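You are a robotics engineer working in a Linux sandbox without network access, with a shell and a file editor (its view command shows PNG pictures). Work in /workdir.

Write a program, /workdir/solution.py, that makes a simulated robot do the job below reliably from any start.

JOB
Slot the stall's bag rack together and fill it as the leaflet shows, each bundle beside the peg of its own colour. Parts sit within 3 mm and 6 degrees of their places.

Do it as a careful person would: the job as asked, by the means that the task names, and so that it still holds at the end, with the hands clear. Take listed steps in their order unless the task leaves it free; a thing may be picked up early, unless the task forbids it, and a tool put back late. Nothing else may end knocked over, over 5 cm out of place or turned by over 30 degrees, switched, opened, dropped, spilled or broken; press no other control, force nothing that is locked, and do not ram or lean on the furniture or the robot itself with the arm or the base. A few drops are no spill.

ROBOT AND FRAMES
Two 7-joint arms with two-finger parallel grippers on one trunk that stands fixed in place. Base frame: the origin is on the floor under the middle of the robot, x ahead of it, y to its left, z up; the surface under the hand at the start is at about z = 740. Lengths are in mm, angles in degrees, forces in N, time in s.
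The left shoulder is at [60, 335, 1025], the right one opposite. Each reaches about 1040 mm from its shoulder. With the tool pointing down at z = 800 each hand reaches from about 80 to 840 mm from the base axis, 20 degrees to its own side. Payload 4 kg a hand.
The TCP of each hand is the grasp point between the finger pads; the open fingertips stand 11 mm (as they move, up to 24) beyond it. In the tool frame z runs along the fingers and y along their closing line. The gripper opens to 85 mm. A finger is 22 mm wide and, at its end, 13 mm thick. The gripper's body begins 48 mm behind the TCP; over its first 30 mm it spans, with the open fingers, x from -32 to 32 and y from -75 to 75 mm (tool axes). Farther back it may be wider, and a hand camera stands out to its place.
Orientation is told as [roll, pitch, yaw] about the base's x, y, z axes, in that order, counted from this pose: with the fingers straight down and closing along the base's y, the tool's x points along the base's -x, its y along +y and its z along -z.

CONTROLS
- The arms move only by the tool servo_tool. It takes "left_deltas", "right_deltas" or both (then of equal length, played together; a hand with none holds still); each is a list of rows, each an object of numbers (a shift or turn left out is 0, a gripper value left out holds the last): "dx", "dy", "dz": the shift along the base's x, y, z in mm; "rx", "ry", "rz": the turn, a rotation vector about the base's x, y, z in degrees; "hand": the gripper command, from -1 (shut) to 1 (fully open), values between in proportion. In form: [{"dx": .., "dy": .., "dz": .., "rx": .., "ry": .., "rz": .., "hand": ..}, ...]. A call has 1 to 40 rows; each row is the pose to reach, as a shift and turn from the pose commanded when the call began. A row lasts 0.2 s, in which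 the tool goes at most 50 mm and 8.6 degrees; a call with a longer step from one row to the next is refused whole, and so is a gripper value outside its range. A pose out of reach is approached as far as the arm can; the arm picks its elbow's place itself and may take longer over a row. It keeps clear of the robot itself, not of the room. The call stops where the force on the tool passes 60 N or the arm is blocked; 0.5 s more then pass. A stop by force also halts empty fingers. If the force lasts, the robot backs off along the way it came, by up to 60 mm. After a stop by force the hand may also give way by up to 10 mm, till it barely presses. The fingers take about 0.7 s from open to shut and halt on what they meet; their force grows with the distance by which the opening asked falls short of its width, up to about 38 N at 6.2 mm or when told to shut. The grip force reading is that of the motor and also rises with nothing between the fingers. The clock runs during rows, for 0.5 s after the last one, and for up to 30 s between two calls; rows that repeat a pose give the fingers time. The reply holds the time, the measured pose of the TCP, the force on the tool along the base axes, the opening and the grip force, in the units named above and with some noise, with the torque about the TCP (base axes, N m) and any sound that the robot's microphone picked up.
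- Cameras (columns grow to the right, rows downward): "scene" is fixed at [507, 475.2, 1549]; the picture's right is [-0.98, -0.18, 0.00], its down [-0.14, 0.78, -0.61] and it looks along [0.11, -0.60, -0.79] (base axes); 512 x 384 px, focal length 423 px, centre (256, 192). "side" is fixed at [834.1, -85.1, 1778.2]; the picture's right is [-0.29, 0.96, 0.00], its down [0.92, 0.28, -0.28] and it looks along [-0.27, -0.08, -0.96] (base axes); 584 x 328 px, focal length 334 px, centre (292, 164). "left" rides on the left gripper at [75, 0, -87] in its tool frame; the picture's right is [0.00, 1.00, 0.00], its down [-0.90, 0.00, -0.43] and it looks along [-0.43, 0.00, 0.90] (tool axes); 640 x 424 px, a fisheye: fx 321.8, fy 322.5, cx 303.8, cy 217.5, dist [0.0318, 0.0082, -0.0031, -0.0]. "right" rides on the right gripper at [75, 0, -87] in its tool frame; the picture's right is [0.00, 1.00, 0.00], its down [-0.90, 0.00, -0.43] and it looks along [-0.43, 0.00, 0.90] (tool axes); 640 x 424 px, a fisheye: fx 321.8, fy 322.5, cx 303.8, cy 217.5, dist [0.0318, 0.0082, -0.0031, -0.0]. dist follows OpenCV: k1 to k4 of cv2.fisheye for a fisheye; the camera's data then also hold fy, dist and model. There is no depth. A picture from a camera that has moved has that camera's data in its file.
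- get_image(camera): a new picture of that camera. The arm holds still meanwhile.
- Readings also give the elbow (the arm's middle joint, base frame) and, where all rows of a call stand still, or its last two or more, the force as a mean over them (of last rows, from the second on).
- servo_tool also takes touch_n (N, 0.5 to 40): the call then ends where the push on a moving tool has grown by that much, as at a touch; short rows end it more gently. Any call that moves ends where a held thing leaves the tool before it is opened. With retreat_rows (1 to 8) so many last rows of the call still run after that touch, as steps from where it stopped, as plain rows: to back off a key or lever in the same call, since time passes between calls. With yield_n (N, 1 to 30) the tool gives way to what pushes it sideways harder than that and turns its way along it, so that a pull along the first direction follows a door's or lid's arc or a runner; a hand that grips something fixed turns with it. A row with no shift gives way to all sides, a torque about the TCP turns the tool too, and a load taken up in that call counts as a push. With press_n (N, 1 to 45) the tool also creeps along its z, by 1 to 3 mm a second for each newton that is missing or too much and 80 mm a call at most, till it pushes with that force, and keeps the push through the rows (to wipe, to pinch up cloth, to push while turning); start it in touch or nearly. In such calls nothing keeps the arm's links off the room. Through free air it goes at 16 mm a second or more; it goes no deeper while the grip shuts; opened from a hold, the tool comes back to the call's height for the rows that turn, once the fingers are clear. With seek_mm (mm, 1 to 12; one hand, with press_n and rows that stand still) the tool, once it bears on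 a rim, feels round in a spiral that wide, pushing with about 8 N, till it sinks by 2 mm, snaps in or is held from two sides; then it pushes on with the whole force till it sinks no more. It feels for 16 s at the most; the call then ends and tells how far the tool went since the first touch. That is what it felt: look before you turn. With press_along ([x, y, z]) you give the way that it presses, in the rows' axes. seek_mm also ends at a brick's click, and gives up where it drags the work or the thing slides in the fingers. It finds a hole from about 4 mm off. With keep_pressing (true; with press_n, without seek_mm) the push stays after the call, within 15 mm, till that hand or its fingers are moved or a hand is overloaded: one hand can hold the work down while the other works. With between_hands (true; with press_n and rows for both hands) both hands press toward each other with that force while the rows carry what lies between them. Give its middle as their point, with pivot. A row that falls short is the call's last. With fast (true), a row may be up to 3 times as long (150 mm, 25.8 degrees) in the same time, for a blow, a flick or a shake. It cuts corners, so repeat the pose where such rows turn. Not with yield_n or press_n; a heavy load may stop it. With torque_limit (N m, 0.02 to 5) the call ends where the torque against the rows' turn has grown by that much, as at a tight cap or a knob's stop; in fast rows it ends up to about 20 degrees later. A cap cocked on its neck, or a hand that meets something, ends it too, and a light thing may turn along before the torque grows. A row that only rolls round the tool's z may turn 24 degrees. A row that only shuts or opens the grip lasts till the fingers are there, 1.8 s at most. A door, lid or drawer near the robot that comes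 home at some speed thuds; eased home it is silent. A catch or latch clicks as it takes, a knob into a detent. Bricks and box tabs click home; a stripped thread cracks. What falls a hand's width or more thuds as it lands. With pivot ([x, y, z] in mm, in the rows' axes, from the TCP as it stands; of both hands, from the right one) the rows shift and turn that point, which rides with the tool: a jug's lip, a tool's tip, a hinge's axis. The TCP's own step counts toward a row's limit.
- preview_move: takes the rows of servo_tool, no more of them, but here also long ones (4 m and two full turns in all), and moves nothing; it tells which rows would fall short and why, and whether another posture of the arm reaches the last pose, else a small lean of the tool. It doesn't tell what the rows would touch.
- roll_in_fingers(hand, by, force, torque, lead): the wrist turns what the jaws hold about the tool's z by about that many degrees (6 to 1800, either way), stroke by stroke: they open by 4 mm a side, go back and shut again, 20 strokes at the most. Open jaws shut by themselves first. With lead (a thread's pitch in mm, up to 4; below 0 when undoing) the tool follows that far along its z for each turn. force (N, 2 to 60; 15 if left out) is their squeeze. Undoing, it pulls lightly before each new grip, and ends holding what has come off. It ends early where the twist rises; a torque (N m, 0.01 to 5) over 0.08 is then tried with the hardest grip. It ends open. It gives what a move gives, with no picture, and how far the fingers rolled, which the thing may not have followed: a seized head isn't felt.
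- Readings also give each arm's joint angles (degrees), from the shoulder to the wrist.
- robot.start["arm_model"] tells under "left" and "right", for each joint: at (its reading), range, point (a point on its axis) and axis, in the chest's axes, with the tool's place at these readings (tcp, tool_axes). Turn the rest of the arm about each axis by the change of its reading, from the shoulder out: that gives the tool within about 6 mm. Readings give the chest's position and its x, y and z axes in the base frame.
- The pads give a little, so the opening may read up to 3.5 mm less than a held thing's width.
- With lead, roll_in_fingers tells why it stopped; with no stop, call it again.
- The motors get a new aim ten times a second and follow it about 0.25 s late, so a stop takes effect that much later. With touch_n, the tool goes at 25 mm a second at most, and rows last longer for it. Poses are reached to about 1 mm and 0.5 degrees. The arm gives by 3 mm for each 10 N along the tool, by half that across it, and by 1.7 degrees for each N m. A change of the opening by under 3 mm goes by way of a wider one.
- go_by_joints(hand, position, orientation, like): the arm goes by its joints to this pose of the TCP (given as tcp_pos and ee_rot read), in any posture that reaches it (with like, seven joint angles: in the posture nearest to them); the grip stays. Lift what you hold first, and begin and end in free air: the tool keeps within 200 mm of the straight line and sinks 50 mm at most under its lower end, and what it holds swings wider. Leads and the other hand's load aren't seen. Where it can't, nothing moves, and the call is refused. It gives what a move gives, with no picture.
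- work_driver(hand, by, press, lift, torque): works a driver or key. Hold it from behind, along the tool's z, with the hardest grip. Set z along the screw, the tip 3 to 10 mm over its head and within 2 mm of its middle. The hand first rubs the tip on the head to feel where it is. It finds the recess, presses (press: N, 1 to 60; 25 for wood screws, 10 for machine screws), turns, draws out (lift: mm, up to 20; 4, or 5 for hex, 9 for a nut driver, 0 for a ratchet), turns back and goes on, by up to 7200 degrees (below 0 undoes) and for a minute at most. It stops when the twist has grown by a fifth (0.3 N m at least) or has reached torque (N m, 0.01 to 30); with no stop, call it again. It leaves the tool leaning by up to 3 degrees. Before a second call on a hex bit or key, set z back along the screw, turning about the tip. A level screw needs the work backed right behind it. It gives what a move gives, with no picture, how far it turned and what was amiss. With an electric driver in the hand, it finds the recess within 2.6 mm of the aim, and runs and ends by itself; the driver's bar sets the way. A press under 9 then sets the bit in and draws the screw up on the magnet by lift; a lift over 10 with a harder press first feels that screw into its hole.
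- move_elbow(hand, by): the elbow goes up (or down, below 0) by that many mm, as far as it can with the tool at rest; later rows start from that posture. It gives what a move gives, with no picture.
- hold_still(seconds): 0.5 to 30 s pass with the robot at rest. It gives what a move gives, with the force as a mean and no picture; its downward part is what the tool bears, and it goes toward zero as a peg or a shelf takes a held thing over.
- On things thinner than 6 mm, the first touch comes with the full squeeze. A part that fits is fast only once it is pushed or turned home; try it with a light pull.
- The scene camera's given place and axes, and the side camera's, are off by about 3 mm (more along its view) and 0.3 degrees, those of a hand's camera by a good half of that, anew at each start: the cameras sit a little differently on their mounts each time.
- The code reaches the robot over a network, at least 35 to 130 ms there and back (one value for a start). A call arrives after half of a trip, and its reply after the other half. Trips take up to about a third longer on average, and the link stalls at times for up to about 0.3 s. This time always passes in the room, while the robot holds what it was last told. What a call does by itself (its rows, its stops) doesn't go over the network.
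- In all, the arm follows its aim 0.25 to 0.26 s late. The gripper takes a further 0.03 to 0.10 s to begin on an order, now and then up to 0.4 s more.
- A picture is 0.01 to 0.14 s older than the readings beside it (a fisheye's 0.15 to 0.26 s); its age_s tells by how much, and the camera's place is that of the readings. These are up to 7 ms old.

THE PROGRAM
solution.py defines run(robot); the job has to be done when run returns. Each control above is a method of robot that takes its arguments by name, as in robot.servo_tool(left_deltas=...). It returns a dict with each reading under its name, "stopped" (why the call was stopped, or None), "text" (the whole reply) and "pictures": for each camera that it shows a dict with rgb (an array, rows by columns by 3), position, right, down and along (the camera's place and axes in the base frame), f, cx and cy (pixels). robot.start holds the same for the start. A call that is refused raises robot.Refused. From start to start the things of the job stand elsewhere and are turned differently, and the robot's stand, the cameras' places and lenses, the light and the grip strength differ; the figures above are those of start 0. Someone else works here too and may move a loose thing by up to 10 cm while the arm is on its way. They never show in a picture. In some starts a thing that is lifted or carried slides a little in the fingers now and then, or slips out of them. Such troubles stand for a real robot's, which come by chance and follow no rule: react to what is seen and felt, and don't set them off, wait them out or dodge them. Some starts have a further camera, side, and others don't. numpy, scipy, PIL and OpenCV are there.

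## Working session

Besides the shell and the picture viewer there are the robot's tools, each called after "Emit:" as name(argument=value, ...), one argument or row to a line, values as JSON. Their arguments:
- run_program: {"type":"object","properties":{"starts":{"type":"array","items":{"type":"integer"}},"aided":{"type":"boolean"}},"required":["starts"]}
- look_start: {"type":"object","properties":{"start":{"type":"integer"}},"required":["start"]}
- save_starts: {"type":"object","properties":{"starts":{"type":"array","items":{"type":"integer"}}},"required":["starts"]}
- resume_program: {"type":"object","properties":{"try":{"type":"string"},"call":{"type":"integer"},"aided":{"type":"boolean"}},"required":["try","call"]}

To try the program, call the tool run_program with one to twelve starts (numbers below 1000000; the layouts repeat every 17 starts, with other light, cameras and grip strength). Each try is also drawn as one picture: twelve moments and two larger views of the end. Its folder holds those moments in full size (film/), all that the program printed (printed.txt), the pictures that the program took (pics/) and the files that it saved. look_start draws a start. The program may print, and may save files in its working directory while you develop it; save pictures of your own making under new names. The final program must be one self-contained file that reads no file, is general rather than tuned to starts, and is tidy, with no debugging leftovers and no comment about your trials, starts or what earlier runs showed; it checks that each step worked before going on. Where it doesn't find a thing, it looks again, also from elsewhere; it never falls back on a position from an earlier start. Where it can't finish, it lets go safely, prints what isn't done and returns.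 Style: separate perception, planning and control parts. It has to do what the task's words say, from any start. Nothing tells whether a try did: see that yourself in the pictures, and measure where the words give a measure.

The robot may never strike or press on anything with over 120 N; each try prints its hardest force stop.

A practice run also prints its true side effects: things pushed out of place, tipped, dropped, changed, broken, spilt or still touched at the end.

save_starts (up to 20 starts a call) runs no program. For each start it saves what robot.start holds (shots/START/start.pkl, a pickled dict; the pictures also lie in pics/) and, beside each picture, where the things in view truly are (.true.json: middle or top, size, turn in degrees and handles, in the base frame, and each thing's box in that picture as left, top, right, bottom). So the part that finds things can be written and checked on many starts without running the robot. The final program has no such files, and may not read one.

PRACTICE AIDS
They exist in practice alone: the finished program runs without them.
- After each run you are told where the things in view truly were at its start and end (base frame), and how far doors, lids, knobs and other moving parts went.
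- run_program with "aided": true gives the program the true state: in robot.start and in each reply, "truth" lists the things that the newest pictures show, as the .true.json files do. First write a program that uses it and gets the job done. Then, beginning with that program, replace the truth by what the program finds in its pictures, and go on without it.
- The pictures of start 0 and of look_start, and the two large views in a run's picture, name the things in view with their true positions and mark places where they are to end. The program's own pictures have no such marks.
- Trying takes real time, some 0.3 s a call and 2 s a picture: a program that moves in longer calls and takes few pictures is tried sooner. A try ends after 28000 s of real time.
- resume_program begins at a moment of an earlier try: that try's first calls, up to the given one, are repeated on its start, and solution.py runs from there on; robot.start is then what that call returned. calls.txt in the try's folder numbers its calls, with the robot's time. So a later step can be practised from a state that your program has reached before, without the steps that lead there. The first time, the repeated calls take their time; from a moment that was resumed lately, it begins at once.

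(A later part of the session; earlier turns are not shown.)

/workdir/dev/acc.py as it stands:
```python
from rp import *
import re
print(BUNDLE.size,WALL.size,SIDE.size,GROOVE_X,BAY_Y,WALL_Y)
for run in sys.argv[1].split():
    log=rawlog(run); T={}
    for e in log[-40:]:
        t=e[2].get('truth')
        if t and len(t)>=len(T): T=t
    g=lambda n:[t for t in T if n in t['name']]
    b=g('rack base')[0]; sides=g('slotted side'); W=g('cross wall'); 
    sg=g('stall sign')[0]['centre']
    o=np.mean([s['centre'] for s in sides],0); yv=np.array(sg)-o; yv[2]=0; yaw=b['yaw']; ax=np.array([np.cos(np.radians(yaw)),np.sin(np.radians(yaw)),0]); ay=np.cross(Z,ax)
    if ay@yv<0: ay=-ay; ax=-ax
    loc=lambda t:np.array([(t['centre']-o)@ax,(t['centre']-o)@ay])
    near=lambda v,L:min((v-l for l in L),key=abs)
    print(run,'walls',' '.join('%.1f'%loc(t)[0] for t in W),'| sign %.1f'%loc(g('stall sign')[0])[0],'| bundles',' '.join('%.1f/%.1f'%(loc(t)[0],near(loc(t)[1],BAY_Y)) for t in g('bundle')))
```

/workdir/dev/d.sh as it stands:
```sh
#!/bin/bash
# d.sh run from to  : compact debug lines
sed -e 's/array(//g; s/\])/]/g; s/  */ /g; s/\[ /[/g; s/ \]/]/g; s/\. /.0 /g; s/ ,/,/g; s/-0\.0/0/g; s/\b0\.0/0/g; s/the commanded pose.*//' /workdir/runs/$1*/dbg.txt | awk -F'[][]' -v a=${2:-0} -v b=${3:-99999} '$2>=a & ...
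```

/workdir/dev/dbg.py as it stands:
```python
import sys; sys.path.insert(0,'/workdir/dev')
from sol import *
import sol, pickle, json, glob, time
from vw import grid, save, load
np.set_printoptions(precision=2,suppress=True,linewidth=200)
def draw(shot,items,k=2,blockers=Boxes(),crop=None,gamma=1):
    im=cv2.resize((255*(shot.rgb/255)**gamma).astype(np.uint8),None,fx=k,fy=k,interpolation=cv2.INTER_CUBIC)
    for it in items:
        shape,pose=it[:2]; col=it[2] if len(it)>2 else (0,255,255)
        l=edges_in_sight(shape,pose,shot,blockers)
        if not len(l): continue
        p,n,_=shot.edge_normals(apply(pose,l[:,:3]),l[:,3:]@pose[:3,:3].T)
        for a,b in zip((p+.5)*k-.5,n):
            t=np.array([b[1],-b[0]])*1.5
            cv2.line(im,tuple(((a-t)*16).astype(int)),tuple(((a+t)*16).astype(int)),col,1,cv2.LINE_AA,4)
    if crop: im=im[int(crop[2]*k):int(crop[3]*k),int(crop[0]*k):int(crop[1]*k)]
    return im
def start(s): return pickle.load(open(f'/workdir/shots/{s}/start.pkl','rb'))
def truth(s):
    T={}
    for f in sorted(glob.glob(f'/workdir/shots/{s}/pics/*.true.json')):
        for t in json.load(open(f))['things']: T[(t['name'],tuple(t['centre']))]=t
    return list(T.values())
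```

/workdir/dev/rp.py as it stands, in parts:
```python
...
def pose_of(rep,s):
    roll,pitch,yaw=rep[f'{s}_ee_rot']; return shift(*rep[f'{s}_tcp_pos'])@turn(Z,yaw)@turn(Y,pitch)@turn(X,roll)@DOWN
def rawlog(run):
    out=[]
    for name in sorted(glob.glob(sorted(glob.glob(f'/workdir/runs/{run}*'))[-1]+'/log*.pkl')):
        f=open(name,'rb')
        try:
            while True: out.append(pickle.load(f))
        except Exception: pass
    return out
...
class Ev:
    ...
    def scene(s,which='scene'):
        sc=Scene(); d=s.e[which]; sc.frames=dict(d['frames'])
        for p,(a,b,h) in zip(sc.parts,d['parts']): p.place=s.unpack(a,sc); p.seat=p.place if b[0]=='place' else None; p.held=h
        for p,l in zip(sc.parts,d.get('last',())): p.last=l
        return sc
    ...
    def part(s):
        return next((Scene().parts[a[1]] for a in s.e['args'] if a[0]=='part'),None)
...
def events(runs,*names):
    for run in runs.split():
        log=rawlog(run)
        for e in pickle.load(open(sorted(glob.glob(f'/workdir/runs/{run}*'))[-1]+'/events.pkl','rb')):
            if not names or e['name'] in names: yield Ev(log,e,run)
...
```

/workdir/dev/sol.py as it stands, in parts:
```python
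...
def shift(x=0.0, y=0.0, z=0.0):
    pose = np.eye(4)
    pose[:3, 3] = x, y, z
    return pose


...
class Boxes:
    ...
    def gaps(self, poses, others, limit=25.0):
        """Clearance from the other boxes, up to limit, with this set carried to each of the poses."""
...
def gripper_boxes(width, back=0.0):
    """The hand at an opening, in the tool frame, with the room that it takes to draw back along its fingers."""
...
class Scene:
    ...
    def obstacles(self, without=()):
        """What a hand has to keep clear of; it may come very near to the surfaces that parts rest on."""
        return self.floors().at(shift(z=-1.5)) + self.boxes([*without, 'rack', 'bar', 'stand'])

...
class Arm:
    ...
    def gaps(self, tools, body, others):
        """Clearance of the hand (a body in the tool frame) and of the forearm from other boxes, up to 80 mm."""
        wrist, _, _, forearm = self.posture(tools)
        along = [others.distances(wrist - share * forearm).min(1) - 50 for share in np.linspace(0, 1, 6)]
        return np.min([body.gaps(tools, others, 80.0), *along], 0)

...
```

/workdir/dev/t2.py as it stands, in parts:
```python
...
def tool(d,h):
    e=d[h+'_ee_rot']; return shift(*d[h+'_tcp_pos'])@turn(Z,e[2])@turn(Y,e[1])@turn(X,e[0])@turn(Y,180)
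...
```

View /workdir/v/a.png

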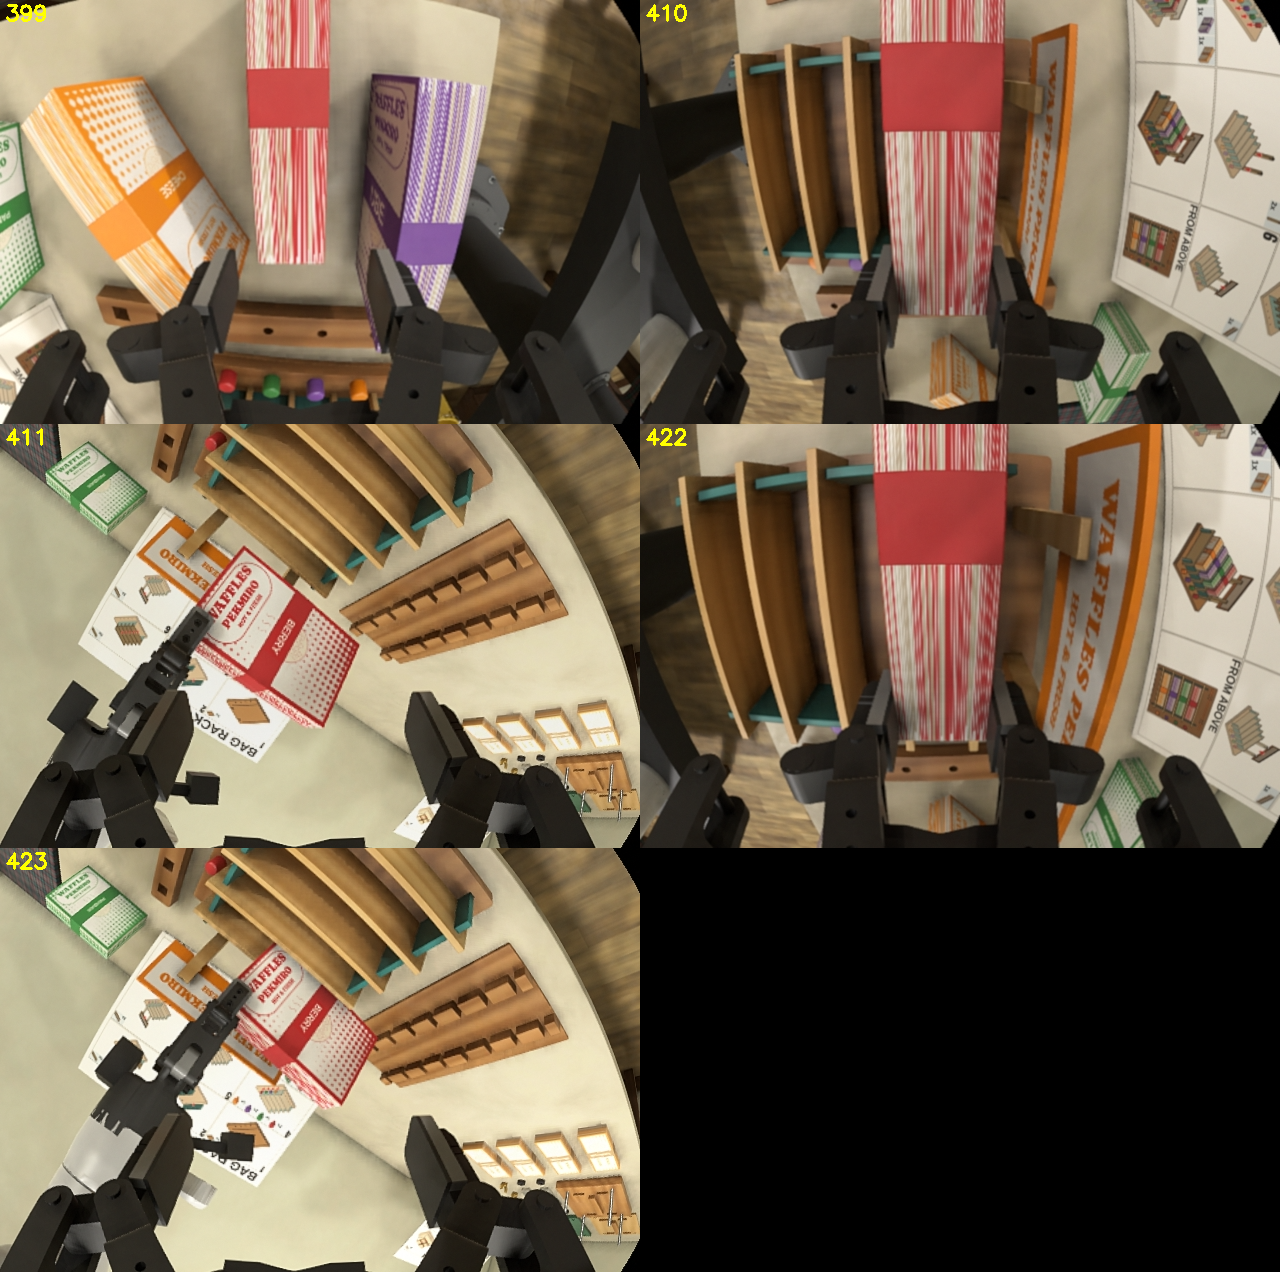

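```bash
cd /workdir/dev; for r in 127 130 123; do echo == $r; W=170 ./d.sh 023_start$r | grep -E "bundle|home|short|change" | awk '/MOVE red bundle/{f=1} f' | grep -vE "confirm .* \(0.[6-9]|register" | cut -c1-150 | head -64; done
```

```text
== 127
[423] MOVE red bundle right pick ('rack', [0, 72.0, 52.0], (21.0, np.float64(0))) pad [0 0 40.] [0 0 -1.] 20 t 822.8
[435] in hand red bundle 161 (0.53, [0.5, -0.9, -0.]) (0.82, [1.6, -4.8, -0.2]) SLID
[435] change [0.7 0.5 -3.9 0.2 0.2 -0.1]
[438] in hand red bundle 160 (0.85, [0, -0.3, 0.1]) (0.86, [-0.3, -0.6, 0.7]) 
[438] change [0.1 -0.1 -0.1 -0.1 -0.1 0.]
[441] in hand red bundle 127 (0.83, [0, -0.1, 0.]) (0.85, [-0.5, 1.8, -0.8]) 
[441] change [0.7 0.2 -0.4 0 0 0.2]
[445] in hand red bundle 142 (0.78, [-0., 0., 0.]) (0.83, [-2.9, 0.8, 2.]) 
[445] home True [0.1 -0.9 -0.3 -0.1 0 -0.2]
[449] verify red bundle 0.86 180 [-3.0 -0.4 0 0 0 -0.3]
[449] OFF red bundle [-3.0 -0.4 0 0 0 -0.3]
[449] Setback: the red bundle does not sit right
[449] MOVE red bundle left ('rack', [0, 72.0, 52.0], None) pad [-94.0 0 46.] [0 0 -1.] 0 t 868.7
[458] verify red bundle 0.85 101 [-1.8 -0.4 0.1 0 0 -0.3]
[458] MOVE green bundle right pick ('rack', [0, 24.0, 52.0], (0, np.float64(04))) pad [0 0 36.] [0 0 -1.] 7 t 890.2
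[471] in hand green bundle 169 (0.36, [-0.7, -0.6, -0.1]) (0.81, [-0.6, -13.1, 0.2]) SLID
[471] change [-0.5 -0.4 -13.1 0 -0.2 -0.1]
[474] in hand green bundle 172 (0.8, [0, -0.2, -0.]) (0.81, [0, -0.2, -0.1]) 
[474] change [-0.5 0.2 0 0 0 0.2]
[477] in hand green bundle 171 (0.8, [0.1, 0.5, -0.]) (0.79, [0.1, 0.6, -0.1]) 
[477] change [0.8 0.3 0.5 0.1 0 0.]
[480] in hand green bundle 109 (0.74, [0.2, -0.3, -0.1]) (0.8, [0.7, 0.1, -0.7]) 
[480] change [0.2 0.9 -0.3 0 0.1 -0.1]
[483] in hand green bundle 109 (0.78, [0, -0.1, -0.1]) (0.8, [0.2, 0.1, -0.6]) 
[483] change [-0.7 -0.4 -0.3 0 0.1 -0.]
[485] servo right [0.5 0.4 -13.1 0.1 0.1 -0.] [-0.4 -0.1 -2.5] stopped in row 6 (right hand): the force on the tool changed by as much as was asked; t
[485] short 1.1 [-0.2 0.5 1.1]
[487] in hand green bundle 107 (0.76, [0.3, -0.2, 0.]) (0.8, [0.2, 0.1, -0.6]) 
[487] home True [0.2 -0.5 0.1 -0.1 0.1 0.]
[491] verify green bundle 0.88 154 [-0.5 0.1 0.3 0 0 -0.1]
[491] MOVE purple bundle right pick ('rack', [0, -24.0, 52.0], (0, np.float64(04))) pad [0 0 36.] [0 0 -1.] 7 t 943.8
[503] in hand purple bundle 169 (0.77, [0.7, -0.4, 0.]) (0.76, [0.8, -0.4, 0.]) 
[503] change [0.1 0.1 -0.4 -0.1 -0.1 0.]
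[506] in hand purple bundle 155 (0.79, [0.2, 0.2, -0.1]) (0.79, [0.3, 0.4, -0.3]) 
[506] change [0.2 -0.5 0.9 0 0.1 -0.3]
[509] in hand purple bundle 96 (0.72, [0.1, 0, -0.1]) (0.74, [1.2, 1.3, -1.3]) 
[509] change [-0.3 1.0 -0.5 0 0.1 0.1]
[512] in hand purple bundle 95 (0.76, [0.1, 0, -0.1]) (0.79, [0.9, 1.3, -1.1]) 
[512] change [0.5 -1.3 -0.7 0 0.1 0.1]
[515] in hand purple bundle 96 (0.61, [0.1, -0.6, -0.1]) (0.82, [2.0, 1.9, -2.5]) SLID
[515] change [0.2 1.0 1.4 0 2.5 0.1]
[517] servo right [0.8 0.4 -16.4 -0.2 -0.3 0.] [0.4 0.6 -2.4] stopped in row 4 (right hand): the force on the tool changed by as much as was asked; th
[517] short 4.5 [-0.4 0 4.5]
[518] short 0.5 [0.5 1.9 0.5]
[520] in hand purple bundle 98 (0.76, [-0.7, -0.3, -0.]) (0.78, [0.2, 0.7, -1.]) 
[520] home True [-3.3 1.7 0.1 -0.9 -0.6 -0.1]
[524] verify purple bundle 0.8 138 [-3.7 0.2 0.3 0 0 0.]
[524] OFF purple bundle [-3.7 0.2 0.3 0 0 0.]
[524] Setback: the purple bundle does not sit right
[524] MOVE purple bundle left ('rack', [0, -24.0, 52.0], None) pad [-94.0 0 46.] [0 0 -1.] 0 t 1013.2
[533] verify purple bundle 0.89 102 [-1.1 -1.1 -0.2 0 0.1 -0.1]
[533] MOVE orange bundle right pick ('rack', [0, -72.0, 52.0], (0, np.float64(04))) pad [0 0 36.] [0 0 -1.] 7 t 1036.0
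[546] in hand orange bundle 174 (0.75, [0.2, -0.5, -0.2]) (0.76, [0.3, -0.5, -0.3]) 
[546] change [-1.0 -2.3 0.3 0.2 0.2 0.1]
[549] in hand orange bundle 151 (0.81, [0.7, -0.6, -0.1]) (0.83, [1.4, -1.3, 0.5]) 
[549] change [1.1 2.0 -1.2 -0.1 0.1 0.2]
[552] in hand orange bundle 100 (0.75, [0, 0.1, -0.1]) (0.73, [0.4, 0.4, -0.6]) 
[552] change [0.5 -1.0 -0.2 0 0.1 -0.3]
[555] in hand orange bundle 100 (0.75, [0.1, -0.1, -0.1]) (0.75, [0.4, 0.2, -0.5]) 
[555] change [0 -0.7 -0.1 0 0.1 -0.]
[557] servo right [0 0.2 -11.8 0 0.1 0.2] [-0.5 -0.1 -1.5] stopped in row 7 (right hand): the force on the tool changed by as much as was asked; the 
[557] short -0.2 [-0.3 -0.1 -0.2]
[559] in hand orange bundle 97 (0.73, [-0.1, -0.1, -0.1]) (0.74, [0.2, 0.2, -0.4]) 
[559] home True [0.7 -0.4 0 0 0 -0.1]
== 130
[477] MOVE red bundle right pick ('rack', [0, 72.0, 52.0], (24.0, np.float64(0))) pad [0 0 36.] [0 0 -1.] 19 t 988.9
[491] in hand red bundle 163 (0.79, [0.1, -0.7, -0.]) (0.79, [1.2, -1.1, 0.5]) 
[491] change [0.4 0.3 -3.5 -0.2 0 -0.4]
[494] in hand red bundle 162 (0.73, [0.1, -0.3, -0.1]) (0.8, [1.5, -0.9, 0.5]) 
[494] change [-0.2 -0.1 -1.1 -0.1 0.1 -0.]
[497] in hand red bundle 121 (0.75, [-0.1, 0, -0.]) (0.84, [1.4, -0.8, 0.7]) 
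[497] change [0 0.2 -0.5 0 0 -0.1]
[501] in hand red bundle 120 (0.72, [0.1, -0.1, -0.]) (0.78, [-0.3, 1.1, 0.6]) 
[501] home True [-0.8 0.7 1.1 0 0 -0.3]
[505] verify red bundle 0.83 172 [-3.0 1.2 -0.1 0 0 0.3]
[505] OFF red bundle [-3.0 1.2 -0.1 0 0 0.3]
[505] Setback: the red bundle does not sit right
[505] MOVE red bundle left ('rack', [0, 72.0, 52.0], None) pad [-94.0 0 46.] [0 0 -1.] 0 t 1043.6
[514] verify red bundle 0.78 100 [-0.6 0.5 0.1 0 0 0.4]
[514] MOVE green bundle right pick ('rack', [0, 24.0, 52.0], (0, np.float64(04))) pad [0 0 36.] [0 0 -1.] 7 t 1066.5
[527] in hand green bundle 171 (0.73, [-0.6, 0, 0.1]) (0.75, [-0.8, 0, 0.4]) 
[527] change [-2.3 -0.9 -4.1 0 -0.1 0.1]
[530] in hand green bundle 172 (0.7, [0.2, -1.0, -0.]) (0.74, [0.9, -1.8, 1.1]) 
[530] change [0.3 -0.4 -0.4 0 0 -0.]
[533] in hand green bundle 170 (0.74, [-0.1, 0.5, 0.1]) (0.76, [0.2, -0.3, 1.2]) 
[533] change [0.4 0.9 -0.5 -0.1 -0.1 -0.1]
[536] in hand green bundle 101 (0.74, [0.9, -0.2, 0.1]) (0.73, [2.1, 0.6, -1.5]) 
[536] change [1.1 0.1 -0.5 0 -0.1 -0.]
[539] in hand green bundle 102 (0.74, [0.3, -0.4, 0.]) (0.75, [1.2, 0.9, -1.7]) 
[539] change [0.7 0.2 0.1 0 0 0.1]
[541] servo right [-1.1 0.6 -9.8 0.2 0.2 0.1] [-0.5 0.4 -3.1] stopped in row 8 (right hand): the force on the tool changed by as much as was asked; th
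[541] short -2.2 [0.2 -1.1 -2.2]
[543] in hand green bundle 98 (0.8, [0.1, 0, -0.]) (0.79, [0.4, 0.6, -0.7]) 
[543] home True [0.3 -0.8 -1.7 -0.3 0.1 0.]
[547] verify green bundle 0.79 146 [-1.2 0.1 -0.4 0 0 -0.]
[547] MOVE purple bundle right pick ('rack', [0, -24.0, 52.0], (0, np.float64(04))) pad [0 0 36.] [0 0 -1.] 7 t 1124.7
[559] in hand purple bundle 172 (0.78, [-0.4, -1.2, -0.1]) (0.76, [-1.0, -2.0, 1.1]) 
[559] change [-1.5 0.5 -1.1 -0.1 0.1 0.2]
[562] in hand purple bundle 153 (0.72, [0.1, -0.3, 0.1]) (0.72, [-0.9, -1.1, 1.5]) 
[562] change [1.8 0.2 -0.5 -0.1 -0.1 0.2]
[565] in hand purple bundle 104 (0.78, [0.1, 0.2, 0.]) (0.78, [0.1, 0.2, 0.]) 
[565] change [0.2 -0.4 -0.8 -0.1 0 -0.3]
[567] servo right [-0.6 0 -9.8 0.1 -0.1 -0.1] [0 -0.2 -1.9] stopped in row 7 (right hand): the force on the tool changed by as much as was asked; the 
[567] short -2.2 [-0.5 -0.6 -2.2]
[569] in hand purple bundle 98 (0.79, [-0.1, 0.1, -0.]) (0.73, [-0.1, 2.4, -1.6]) 
[569] home True [0.2 -0.7 -1.6 -0.2 -0.1 0.1]
[573] verify purple bundle 0.76 148 [-1.4 -0.2 -0.3 0 0 0.]
[573] MOVE orange bundle right pick ('rack', [0, -72.0, 52.0], (0, np.float64(04))) pad [0 0 36.] [0 0 -1.] 7 t 1172.8
[585] in hand orange bundle 170 (0.65, [0.1, -1.0, 0.]) (0.68, [0, -0.2, 1.3]) 
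[585] change [-0.1 -1.2 -0.3 -0.1 0 0.2]
[588] in hand orange bundle 156 (0.69, [0, -0.4, 0.1]) (0.69, [0.6, -0.2, 1.2]) 
[588] change [0.3 1.3 -0.7 0 -0.1 -0.2]
[591] in hand orange bundle 105 (0.66, [-0.1, 0.4, -0.]) (0.8, [1.6, 0.3, 0.1]) SLID
[591] change [2.3 -0.6 0 0 -0.1 0.]
[594] in hand orange bundle 105 (0.76, [0., 0., -0.]) (0.75, [0.1, 0.1, -0.1]) 
[594] change [-0.1 -0.2 -0.1 0 0 -0.1]
[596] servo right [-0.8 0.2 -10.6 0.2 -0.1 0.2] [0.2 -0.4 -3.2] stopped in row 7 (right hand): the force on the tool changed by as much as was asked; 
[596] short -1.4 [-0.3 -0.8 -1.4]
[598] in hand orange bundle 102 (0.75, [-0.1, 0, 0.]) (0.75, [-0.2, -0.1, 0.3]) 
[598] home True [-0.4 -0.5 -1.4 -0.2 -0.1 -0.1]
[602] verify orange bundle 0.7 155 [-2.3 0.1 -0.4 0 0 -0.1]
[602] OFF orange bundle [-2.3 0.1 -0.4 0 0 -0.1]
[602] Setback: the orange bundle does not sit right
[602] MOVE orange bundle left ('rack', [0, -72.0, 52.0], None) pad [-94.0 0 46.] [0 0 -1.] 0 t 1224.7
[611] verify orange bundle 0.76 101 [0.1 -0.3 -0.1 0 0 -0.5]
[618] verify red bundle 0.83 211 [-0.8 1.1 0.5 0 0 0.4]
[618] verify green bundle 0.86 204 [-1.2 -0.3 0.9 0 0 0.3]
[618] verify purple bundle 0.83 189 [-1.1 -0.6 0.8 0 0 0.2]
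[618] verify orange bundle 0.68 175 [0.8 -0.5 0.3 0 0 -0.2]
== 123
[23] MOVE red bundle right pick ('table', [730.0, -410.0, 792.0], (0, np.float64(0))) pad [0 0 32.] [0 0 -1.] 1 t 50.2
[26] confirm red bundle (0.59, 61, [-1.2, -0.8, -0.2, 0, 0, 0.3])
[35] in hand red bundle 153 (0.46, [0, -0.3, -0.1]) (0.71, [1.0, -3.8, 0.]) SLID
[35] change [1.0 0.2 -3.8 0.2 0 0.1]
[38] in hand red bundle 149 (0.62, [-0.3, 1.3, -0.]) (0.7, [-0.2, 1.8, 0.4]) 
[38] change [-0.3 0.1 1.3 0.1 0 0.1]
[40] servo right [0.6 -0.1 -9.4 0.1 -0.1 -0.] [-0.2 0 -2.3] stopped in row 9 (right hand): the force on the tool changed by as much as was asked; the 
[40] short -2.6 [0.6 0.1 -2.6]
[42] in hand red bundle 145 (0.7, [0.3, 0.8, 0.1]) (0.7, [0.3, 0.9, 0.]) 
[42] home True [-0.1 -0.1 -1.8 0 -0.1 0.1]
[46] verify red bundle 0.73 183 [0.7 -1.0 -1.4 0.1 0 -0.2]
[46] MOVE orange bundle right pick ('rack', [0, 0, 52.0], (0, np.float64(0))) pad [0 0 32.] [0 0 -1.] 0 t 122.2
[49] confirm orange bundle (0.52, 63, [-1.0, 0.4, -0.1, 0, 0, -0.3])
[60] in hand orange bundle 171 (0.48, [-0.1, -0.2, -0.2]) (0.67, [2.1, -4.2, 0.]) SLID
[60] change [2.4 -0.2 -2.4 0.1 0 0.]
[63] in hand orange bundle 165 (0.71, [0.1, 0.5, 0.1]) (0.73, [-0.3, 1.0, -0.4]) 
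[63] change [1.2 -0.4 0.7 0.1 -0.1 0.1]
[65] servo right [-1.0 0.7 -11.3 0.2 0.1 0.3] [-0.4 0.6 -2.1] stopped in row 8 (right hand): the force on the tool changed by as much as was asked; th
[65] short -0.7 [0.7 -1.0 -0.7]
[67] in hand orange bundle 167 (0.71, [-0.1, 0.3, -0.]) (0.73, [-0.1, 0.3, -0.1]) 
[67] home True [-0.2 0.1 0 -0.2 0.1 -0.3]
[71] verify orange bundle 0.75 183 [-1.6 0.6 -0.2 0 -0.1 -0.4]
[71] MOVE orange bundle left pick ('table', [580.0, 470.0, 792.0], (0, np.float64(0))) pad [0 0 32.] [0 0 -1.] 0 t 195.8
[85] in hand orange bundle 152 (0.69, [0, 0.2, -0.]) (0.7, [0, 0.3, -0.1]) 
[85] change [0 0.1 0.2 0 0 0.1]
[88] in hand orange bundle 150 (0.76, [0.1, 0, -0.]) (0.73, [0.2, 0, -0.1]) 
[88] change [0.1 0 0 -0.1 0 0.]
[90] servo left [-0.5 0.9 -11.3 0.1 -0.4 0.5] [0.1 0.8 -2.3] stopped in row 7 (left hand): the force on the tool changed by as much as was asked; the 
[90] short -0.7 [-0.5 -0.9 -0.7]
[92] in hand orange bundle 147 (0.69, [-0.3, 0.6, -0.1]) (0.69, [-0.4, 0.9, -0.3]) 
[92] home True [0.5 0.7 -0.2 -0.1 -0.5 -0.6]
[96] verify orange bundle 0.58 188 [-0.4 -0.9 -0.6 0 0.1 -0.1]
[101] servo right [0.4 -0.6 -2.4 0.1 0 -0.] [-0.8 -0.1 0.6] stopped in row 6 (right hand): the force on the tool changed by as much as was asked; the 
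[128] change [0.1 1.0 -1.8 0 0 -0.1]
[131] change [-1.4 -0.4 -0.3 0 0 -0.1]
[133] servo left [-2.6 0.4 -9.6 -0.1 -0.1 -0.3] [0.8 -0.7 0.8] stopped in row 10 (left hand): the force on the tool changed by as much as was asked; t
[133] short -2.1 [0.4 -0.9 -2.1]
[135] home True [1.1 -0.7 -1.2 0.1 -0.1 0.4]
[136] servo left [-2.4 0.2 -14.8 0.1 0.2 0.1] [0.2 -0.3 0.5] stopped in row 5 (left hand): the force on the tool changed by as much as was asked; the 
[146] servo right [-0.3 -1.4 -0.9 0.2 -0.2 0.5] [-0.2 0.3 0.6] stopped in row 7 (right hand): the force on the tool changed by as much as was asked; t
[152] servo right [0.4 0.2 -14.9 0 -0.2 -0.1] [-0.6 -0.6 1.2] stopped in row 7 (right hand): the force on the tool changed by as much as was asked; th
[182] servo right [0 0.7 -3.5 -0.1 0 0.] [-0.7 -0.4 0.1] stopped in row 7 (right hand): the force on the tool changed by as much as was asked; the 
[207] change [1.3 0.1 -4.8 0 0 -0.1]
[210] change [-0.4 -0.3 -0.6 0 0.1 -0.]
[213] change [0.4 0.4 -0.3 0 0 -0.]
[215] servo left [3.3 -0.4 -11.2 -0.1 0 0.1] [-0.3 0.8 0.7] stopped in row 11 (left hand): the force on the tool changed by as much as was asked; the 
[215] short -0.3 [0.5 0 -0.3]
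[217] home True [-0.1 -0.6 -0.8 0.1 0 0.]
[218] servo left [5.1 -0.1 -13.7 0 0 0.] [-1.1 0 0.8] stopped in row 6 (left hand): the force on the tool changed by as much as was asked; the c
[233] change [2.2 -0.5 -1.1 0 0 0.2]
[236] change [-0.1 0.8 -0.1 0 -0.1 -0.2]
[238] servo left [-1.1 1.3 -12.5 0.6 0 0.1] [-0.1 -0.4 0.4] stopped in row 10 (left hand): the force on the tool changed by as much as was asked; the 
[238] short 0.5 [-1.0 -1.3 0.5]
[240] home True [0.8 0.7 1.5 -0.5 -0.1 -0.1]
[241] servo left [1.4 -0.5 -16.3 -0.3 0 0.] [0 1.1 0.4] stopped in row 5 (left hand): the force on the tool changed by as much as was asked; the c
[256] change [0.4 0.5 0.4 0 0 -0.3]
[259] change [-0.8 0.4 -0.1 -0.1 0 0.1]
[261] servo left [0 0.3 -24.0 -0.1 -0.1 -0.1] [-0.4 -0.2 -0.2] stopped in row 6 (left hand): the force on the tool changed by as much as was asked; th
[261] short 12.0 [-0.1 -0.3 12.]
[262] short 0.5 [2.2 1.8 0.5]
[264] home True [0 -0.6 -0.4 0.9 -0.5 -0.1]
[265] servo left [0.8 0.3 -15.0 0 0 -0.] [-0.1 0.5 0.9] stopped in row 5 (left hand): the force on the tool changed by as much as was asked; the c
[281] change [-4.0 -0.7 -1.2 0 0.9 0.3]
[284] change [0.3 0.8 -0.1 0 0 -0.2]
```

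```bash
cd /workdir/dev; sed -n 60,218p ../src/30_vision.py
```

```text
        self.tensor = np.dstack([(gx * gx).sum(2), (gx * gy).sum(2), (gy * gy).sum(2)])
        self.tones = tones_of(np.float32(self.rgb))

    @property
    def eye(self):
        return place_of(self.pose)

    def moved(self, by):
        shot = copy.copy(self)
        shot.pose, shot.robot_boxes = by @ self.pose, self.robot_boxes.at(by)
        return shot

    def project(self, points):
        """Pixels of points in the base frame, and whether they lie within the picture."""
        local = (points - self.eye) @ self.pose[:3, :3]
        across, depth = length(local[..., :2]), local[..., 2]
        if self.fisheye is None:
            scale = 1 / np.maximum(depth, 1e-3)
        else:
            theta = np.arctan2(across, depth)
            k, t = self.fisheye, theta * theta
            scale = theta * (1 + t * (k[0] + t * (k[1] + t * (k[2] + t * k[3])))) / np.maximum(across, 1e-9)
        pixels = self.centre + self.focal * local[..., :2] * scale[..., None]
        size = np.array(self.rgb.shape[1::-1])
        return pixels, ((pixels > 3) & (pixels < size - 4)).all(-1) & (depth > 0.5 * across)

    def rays(self, pixels):
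        """Directions in the base frame of the rays through pixels."""
        flat = (np.asarray(pixels, float) - self.centre) / self.focal
        radius = length(flat)[..., None]
        if self.fisheye is None:
            theta = np.arctan(radius)
        else:
            angles = np.linspace(0, 1.3, 200)
            theta = np.interp(radius, angles * np.polyval([*self.fisheye[::-1], 1], angles ** 2), angles)
        return np.concatenate([unit(flat) * np.sin(theta), np.cos(theta)], -1) @ self.pose[:3, :3].T

    def covered(self, boxes):
        """A mask of the pixels on which the boxes lie."""
        mask = np.zeros(self.rgb.shape[:2], np.uint8)
        corners = boxes.corners().reshape(-1, 8, 3)
        shares = np.linspace(0, 1, 7)[:, None, None, None]
        ends = [corners[:, [a for a in range(8) for bit in (1, 2, 4) if not a & bit]],
                corners[:, [a | bit for a in range(8) for bit in (1, 2, 4) if not a & bit]]]
        for points in np.moveaxis(ends[0] + shares * (ends[1] - ends[0]), 0, 1).reshape(len(corners), 84, 3):
            points = points[angle(points - self.eye, self.pose[:3, 2]) < 76]
            if len(points) > 2:
                cv2.fillConvexPoly(mask, cv2.convexHull(np.round(self.project(points)[0]).astype(np.int32)), 1)
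        return mask > 0

    @cached_property
    def masked(self):
        return self.covered(self.robot_boxes)

    def paint(self, colour):
        return paint_in(self.tones, colour)

    def sees(self, points, blockers=Boxes()):
        return self.project(points)[1] & ~(self.robot_boxes + blockers).hide(self.eye, points)

    def edge_normals(self, points, directions):
        pixels, inside = self.project(points)
        along = unit(self.project(points + 0.2 * directions)[0] - pixels)
        return pixels, np.stack([-along[..., 1], along[..., 0]], -1), inside

    def edge_strength(self, pixels, normals):
        """How clearly the picture shows an edge across the normals, from 0 to 1."""
        xx, xy, yy = np.moveaxis(sample(self.tensor, pixels), -1, 0)
        nx, ny = normals[..., 0], normals[..., 1]
        across = np.maximum(xx * nx * nx + 2 * xy * nx * ny + yy * ny * ny, 0)
        clear = np.maximum(np.sqrt(across) - 1.5 * np.sqrt(np.maximum(xx + yy - across, 0)), 0)
        return clear ** 2 / (clear ** 2 + 0.04 ** 2)

    def nearest_edges(self, pixels, normals, reach):
        """Offsets along the normals to the likeliest edges within reach (pixels), and their strengths."""
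        steps = np.arange(-reach - 0.5, reach + 0.6, 0.5)
        spots = pixels[:, None] + steps[:, None] * normals[:, None]
        slope = 1e-4 * length(sum(sample(self.gradient[k], spots) * normals[:, k, None, None] for k in (0, 1)))
        before, here, after = slope[:, :-2], slope[:, 1:-1], slope[:, 2:]
        strength = self.edge_strength(spots[:, 1:-1], normals[:, None]) * ((here >= before) & (here > after))
        rows = np.arange(len(pixels))
        best = np.argmax(strength * here ** 0.3 * np.exp(-(steps[1:-1] / reach) ** 2), 1)
        a, b, c = before[rows, best], here[rows, best], after[rows, best]
        return steps[1 + best] + 0.25 * (a - c) / np.minimum(a - 2 * b + c, -1e-9), strength[rows, best]


@dataclass
class Match:
    """A fitted pose; support is the share of the edges in sight that the pictures confirm."""
    pose: np.ndarray
    support: float
    count: int

    def holds(self, support=0.45, count=12):
        return self.support >= support and self.count >= count


def edges_in_sight(shape, pose, shot, blockers):
    """The edge samples that a shot can show, thinned out where they are foreshortened."""
    eye = apply(inv(pose), shot.eye)
    lines = shape.edges(eye)
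    breadth = np.minimum(1.4 * length(np.cross(unit(lines[:, :3] - eye), lines[:, 3:])), 1)
    lines = lines[(np.diff(np.floor(np.cumsum(np.r_[0.5, breadth]))) > 0) & (breadth > 0.35)]
    return lines[shot.sees(apply(pose, lines[:, :3]), blockers)]


def edge_scores(shape, poses, shots, blockers=Boxes(), most=120):
    """Mean edge strength for each of many poses that lie close to the first of them."""
    total, count = np.zeros(len(poses)), np.full(len(poses), 4.0)
    for shot in shots:
        lines = edges_in_sight(shape, poses[0], shot, blockers)
        lines = lines[::len(lines) // most + 1]
        directions = lines[:, 3:] @ poses[:, :3, :3].transpose(0, 2, 1)
        pixels, normals, inside = shot.edge_normals(apply(poses, lines[:, :3]), directions)
        total += (shot.edge_strength(pixels, normals) * inside).sum(1)
        count += inside.sum(1)
    return total / np.maximum(count, 0.6 * count.max())


def sweep(shape, pose, shots, spans, steps, blockers=Boxes(), pivot=(0, 0, 0)):
    """The best pose on a grid of shifts and of turns about a pivot (six spans and steps, in the thing's own axes)."""
    axes = [np.arange(-(span // step), span // step + 1) * step for span, step in zip(spans, steps)]
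    grid = np.array(sorted(itertools.product(*axes), key=lambda six: sum(map(abs, six))), float)
    moves = np.tile(np.eye(4), (len(grid), 1, 1))
    moves[:, :3, 3], moves[:, :3, :3] = grid[:, :3], Rotation.from_rotvec(grid[:, 3:], degrees=True).as_matrix()
    moves = shift(*pivot) @ moves @ inv(shift(*pivot))
    scores = edge_scores(shape, pose @ moves, shots, blockers)
    return pose @ moves[np.argmax(scores - 0.012 * length(grid / np.maximum(spans, 1e-9)))]


def fit(shape, pose, shots, slack, blockers=Boxes(), reaches=(4, 3, 2, 1.5), prior=None):
    """Pull a model's edges onto the pictures' edges; slack is how far each of its six freedoms may stray."""
    prior = pose if prior is None else prior
    stiffness = 1 / np.maximum(slack, 1e-4) ** 2
    support, count = 0.0, 0
    for reach in reaches:
        rows, offsets, strengths = [], [], []
        for shot in shots:
            lines = edges_in_sight(shape, pose, shot, blockers)
            if len(lines):
                pixels, normals, _ = shot.edge_normals(apply(pose, lines[:, :3]), lines[:, 3:] @ pose[:3, :3].T)
                nudged = np.array([pose @ twist(six) for six in 0.01 * np.eye(6)])
                rows.append(np.sum((shot.project(apply(nudged, lines[:, :3]))[0] - pixels) * normals, 2).T / 0.01)
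                offset, strength = shot.nearest_edges(pixels, normals, reach)
                offsets.append(offset)
                strengths.append(strength)
        if not rows:
            break
        rows, offsets, strengths = np.vstack(rows), np.concatenate(offsets), np.concatenate(strengths)
        strayed, step = untwist(inv(prior) @ pose), np.zeros(6)
        for _ in range(6):
            weights = strengths / (1 + ((offsets - rows @ step) / (0.4 * reach)) ** 2) ** 2
            step = np.linalg.solve(rows.T @ (rows * weights[:, None]) + np.diag(stiffness),
                                   rows.T @ (weights * offsets) - stiffness * strayed)
        pose = pose @ twist(step)
        count = len(offsets)
        support = float(np.mean((strengths > 0.2) & (abs(offsets - rows @ step) < 1.3)))
    return Match(pose, support, count)
```

```bash
cd /workdir/dev; export OMP_NUM_THREADS=1; python3 acc.py "023_start127 023_start128 023_start130 023_start149 023_start123 023_start131" 2>&1 | cut -c1-220 | tail -20
cat > gp.py <<'E'
from rp import *
import collections
out=collections.defaultdict(list)
for run in sys.argv[1].split():
    evs=list(events(run,'in_hand','check_place'))
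    for a,b in zip(evs,evs[1:]):
        if a.name=='in_hand' and b.name=='check_place':
            sc=a.scene(); part=sc.parts[a.e['args'][0][1]]; tool=a.e['args'][1][1]
            w={'peg':19,'bundle':34,'post':16,'sign':4}.get(part.shape.name,6)
            g=gripper_boxes(w).gaps(tool[None],sc.obstacles([part]))[0]
            out[part.shape.name].append(round(float(g),1))
for k,v in out.items(): print(k,len(v),sorted(v)[:14])
log=rawlog('023_start134'); e=[e for e in events('023_start134','in_hand') if e.i==226][0]; sc=e.scene()
for dz in (0,-7,-14.9):
    print(gripper_boxes(19).gaps((shift(z=dz)@pose_of(log[228][2],'right'))[None],sc.obstacles()))
E
python3 gp.py "023_start127 023_start128 023_start130 023_start149 023_start123 023_start131 021_start119 021_start120 021_start121 021_start122 021_start124 021_start125"
```

```text
[163.  34. 103.] [208.   6.  64.] [228.   6.  68.] 88.5 (72.0, 24.0, -24.0, -72.0) (96.0, 48.0, 0.0, -48.0, -96.0)
023_start127 walls 0.5 1.5 0.5 -0.5 -0.5 | sign 1.5 | bundles -0.5/-0.5 -1.5/-0.5 0.5/0.5
023_start128 walls 0.0 -0.5 -0.5 0.0 -0.4 | sign 0.6 | bundles -1.7/-0.7 -1.2/-0.6 -1.7/-0.6
023_start130 walls 0.5 0.5 0.5 0.5 0.5 | sign 1.5 | bundles 0.5/-0.5 -0.5/-0.5 -0.5/0.5
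023_start149 walls -0.5 -0.5 0.5 0.5 1.5 | sign -0.5 | bundles 0.5/1.5 0.5/0.5 1.5/-0.5
023_start123 walls 0.5 0.5 -0.5 -0.5 -0.5 | sign 1.5 | bundles -1.5/0.5 -0.5/1.5 -0.5/0.5
023_start131 walls -1.9 -1.2 0.2 -0.5 -0.1 | sign 1.1 | bundles -2.0/1.5 0.6/-0.5 -1.6/0.6
side 24 [13.3, 14.8, 14.8, 14.9, 15.9, 16.1, 16.3, 17.4, 18.1, 18.1, 18.5, 18.5, 22.8, 23.7]
wall 60 [6.5, 6.6, 6.6, 6.7, 6.8, 6.8, 7.0, 7.2, 7.2, 7.2, 7.2, 7.3, 7.3, 7.3]
peg 54 [0.8, 1.7, 1.7, 1.8, 1.9, 2.3, 2.4, 2.4, 2.7, 2.8, 2.8, 2.9, 3.1, 3.1]
post 25 [20.1, 20.2, 22.4, 22.8, 22.9, 23.6, 23.7, 24.2, 24.6, 24.8, 25.0, 25.0, 25.0, 25.0]
sign 12 [15.4, 19.6, 19.7, 19.9, 19.9, 20.6, 20.7, 21.0, 21.6, 21.8, 22.8, 25.0]
bundle 56 [2.1, 2.2, 2.7, 3.0, 3.0, 3.4, 3.5, 3.5, 3.6, 3.8, 3.8, 3.9, 3.9, 4.1]
[0.03]
[-5.52]
[-7.01]
```

```bash
cd /workdir; grep -h "confirm .* bundle" runs/02[13]_*/dbg.txt | sed -E 's/.*bundle \(([0-9.]+), ([0-9]+),.*/\1 \2/' | awk '$2<130 && $2>0{print $1}' | sort | uniq -c | awk '{printf "%s:%s ",$2,$1}'; echo; grep -h "confirm \(wall\|side\|sign\)" runs/02[13]_*/dbg.txt | sed -E 's/.*confirm ([a-z]+) \(([0-9.]+), ([0-9]+),.*/\1 \2 \3/' | awk '$3<150 && $3>0 && $2<0.7{print $1,$2,$3}' | sort | tr '\n' ';'; echo; grep -h "in hand .* bundle" runs/02[13]_*/dbg.txt | sed -E 's/.*bundle ([0-9]+) \(([0-9.]+), .*\) \(([0-9.]+), .*/\3/' | cut -c1-3 | sort | uniq -c | awk '{printf "%s:%s ",$2,$1}'
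```

```text
0.43:1 0.44:2 0.48:1 0.49:1 0.51:1 0.52:2 0.59:1 0.6:2 0.62:1 0.63:1 0.64:1 0.66:1 0.68:5 0.69:3 0.7:2 0.71:1 0.73:4 0.74:1 0.75:6 0.76:3 0.77:3 0.78:3 0.79:5 0.8:2 0.82:1 0.83:1 0.84:3 0.86:1 0.87:1 0.89:4 
sign 0.56 68;sign 0.63 92;sign 0.69 71;
0.4:12 0.5:12 0.6:22 0.7:127 0.8:75 0.9:1 
```

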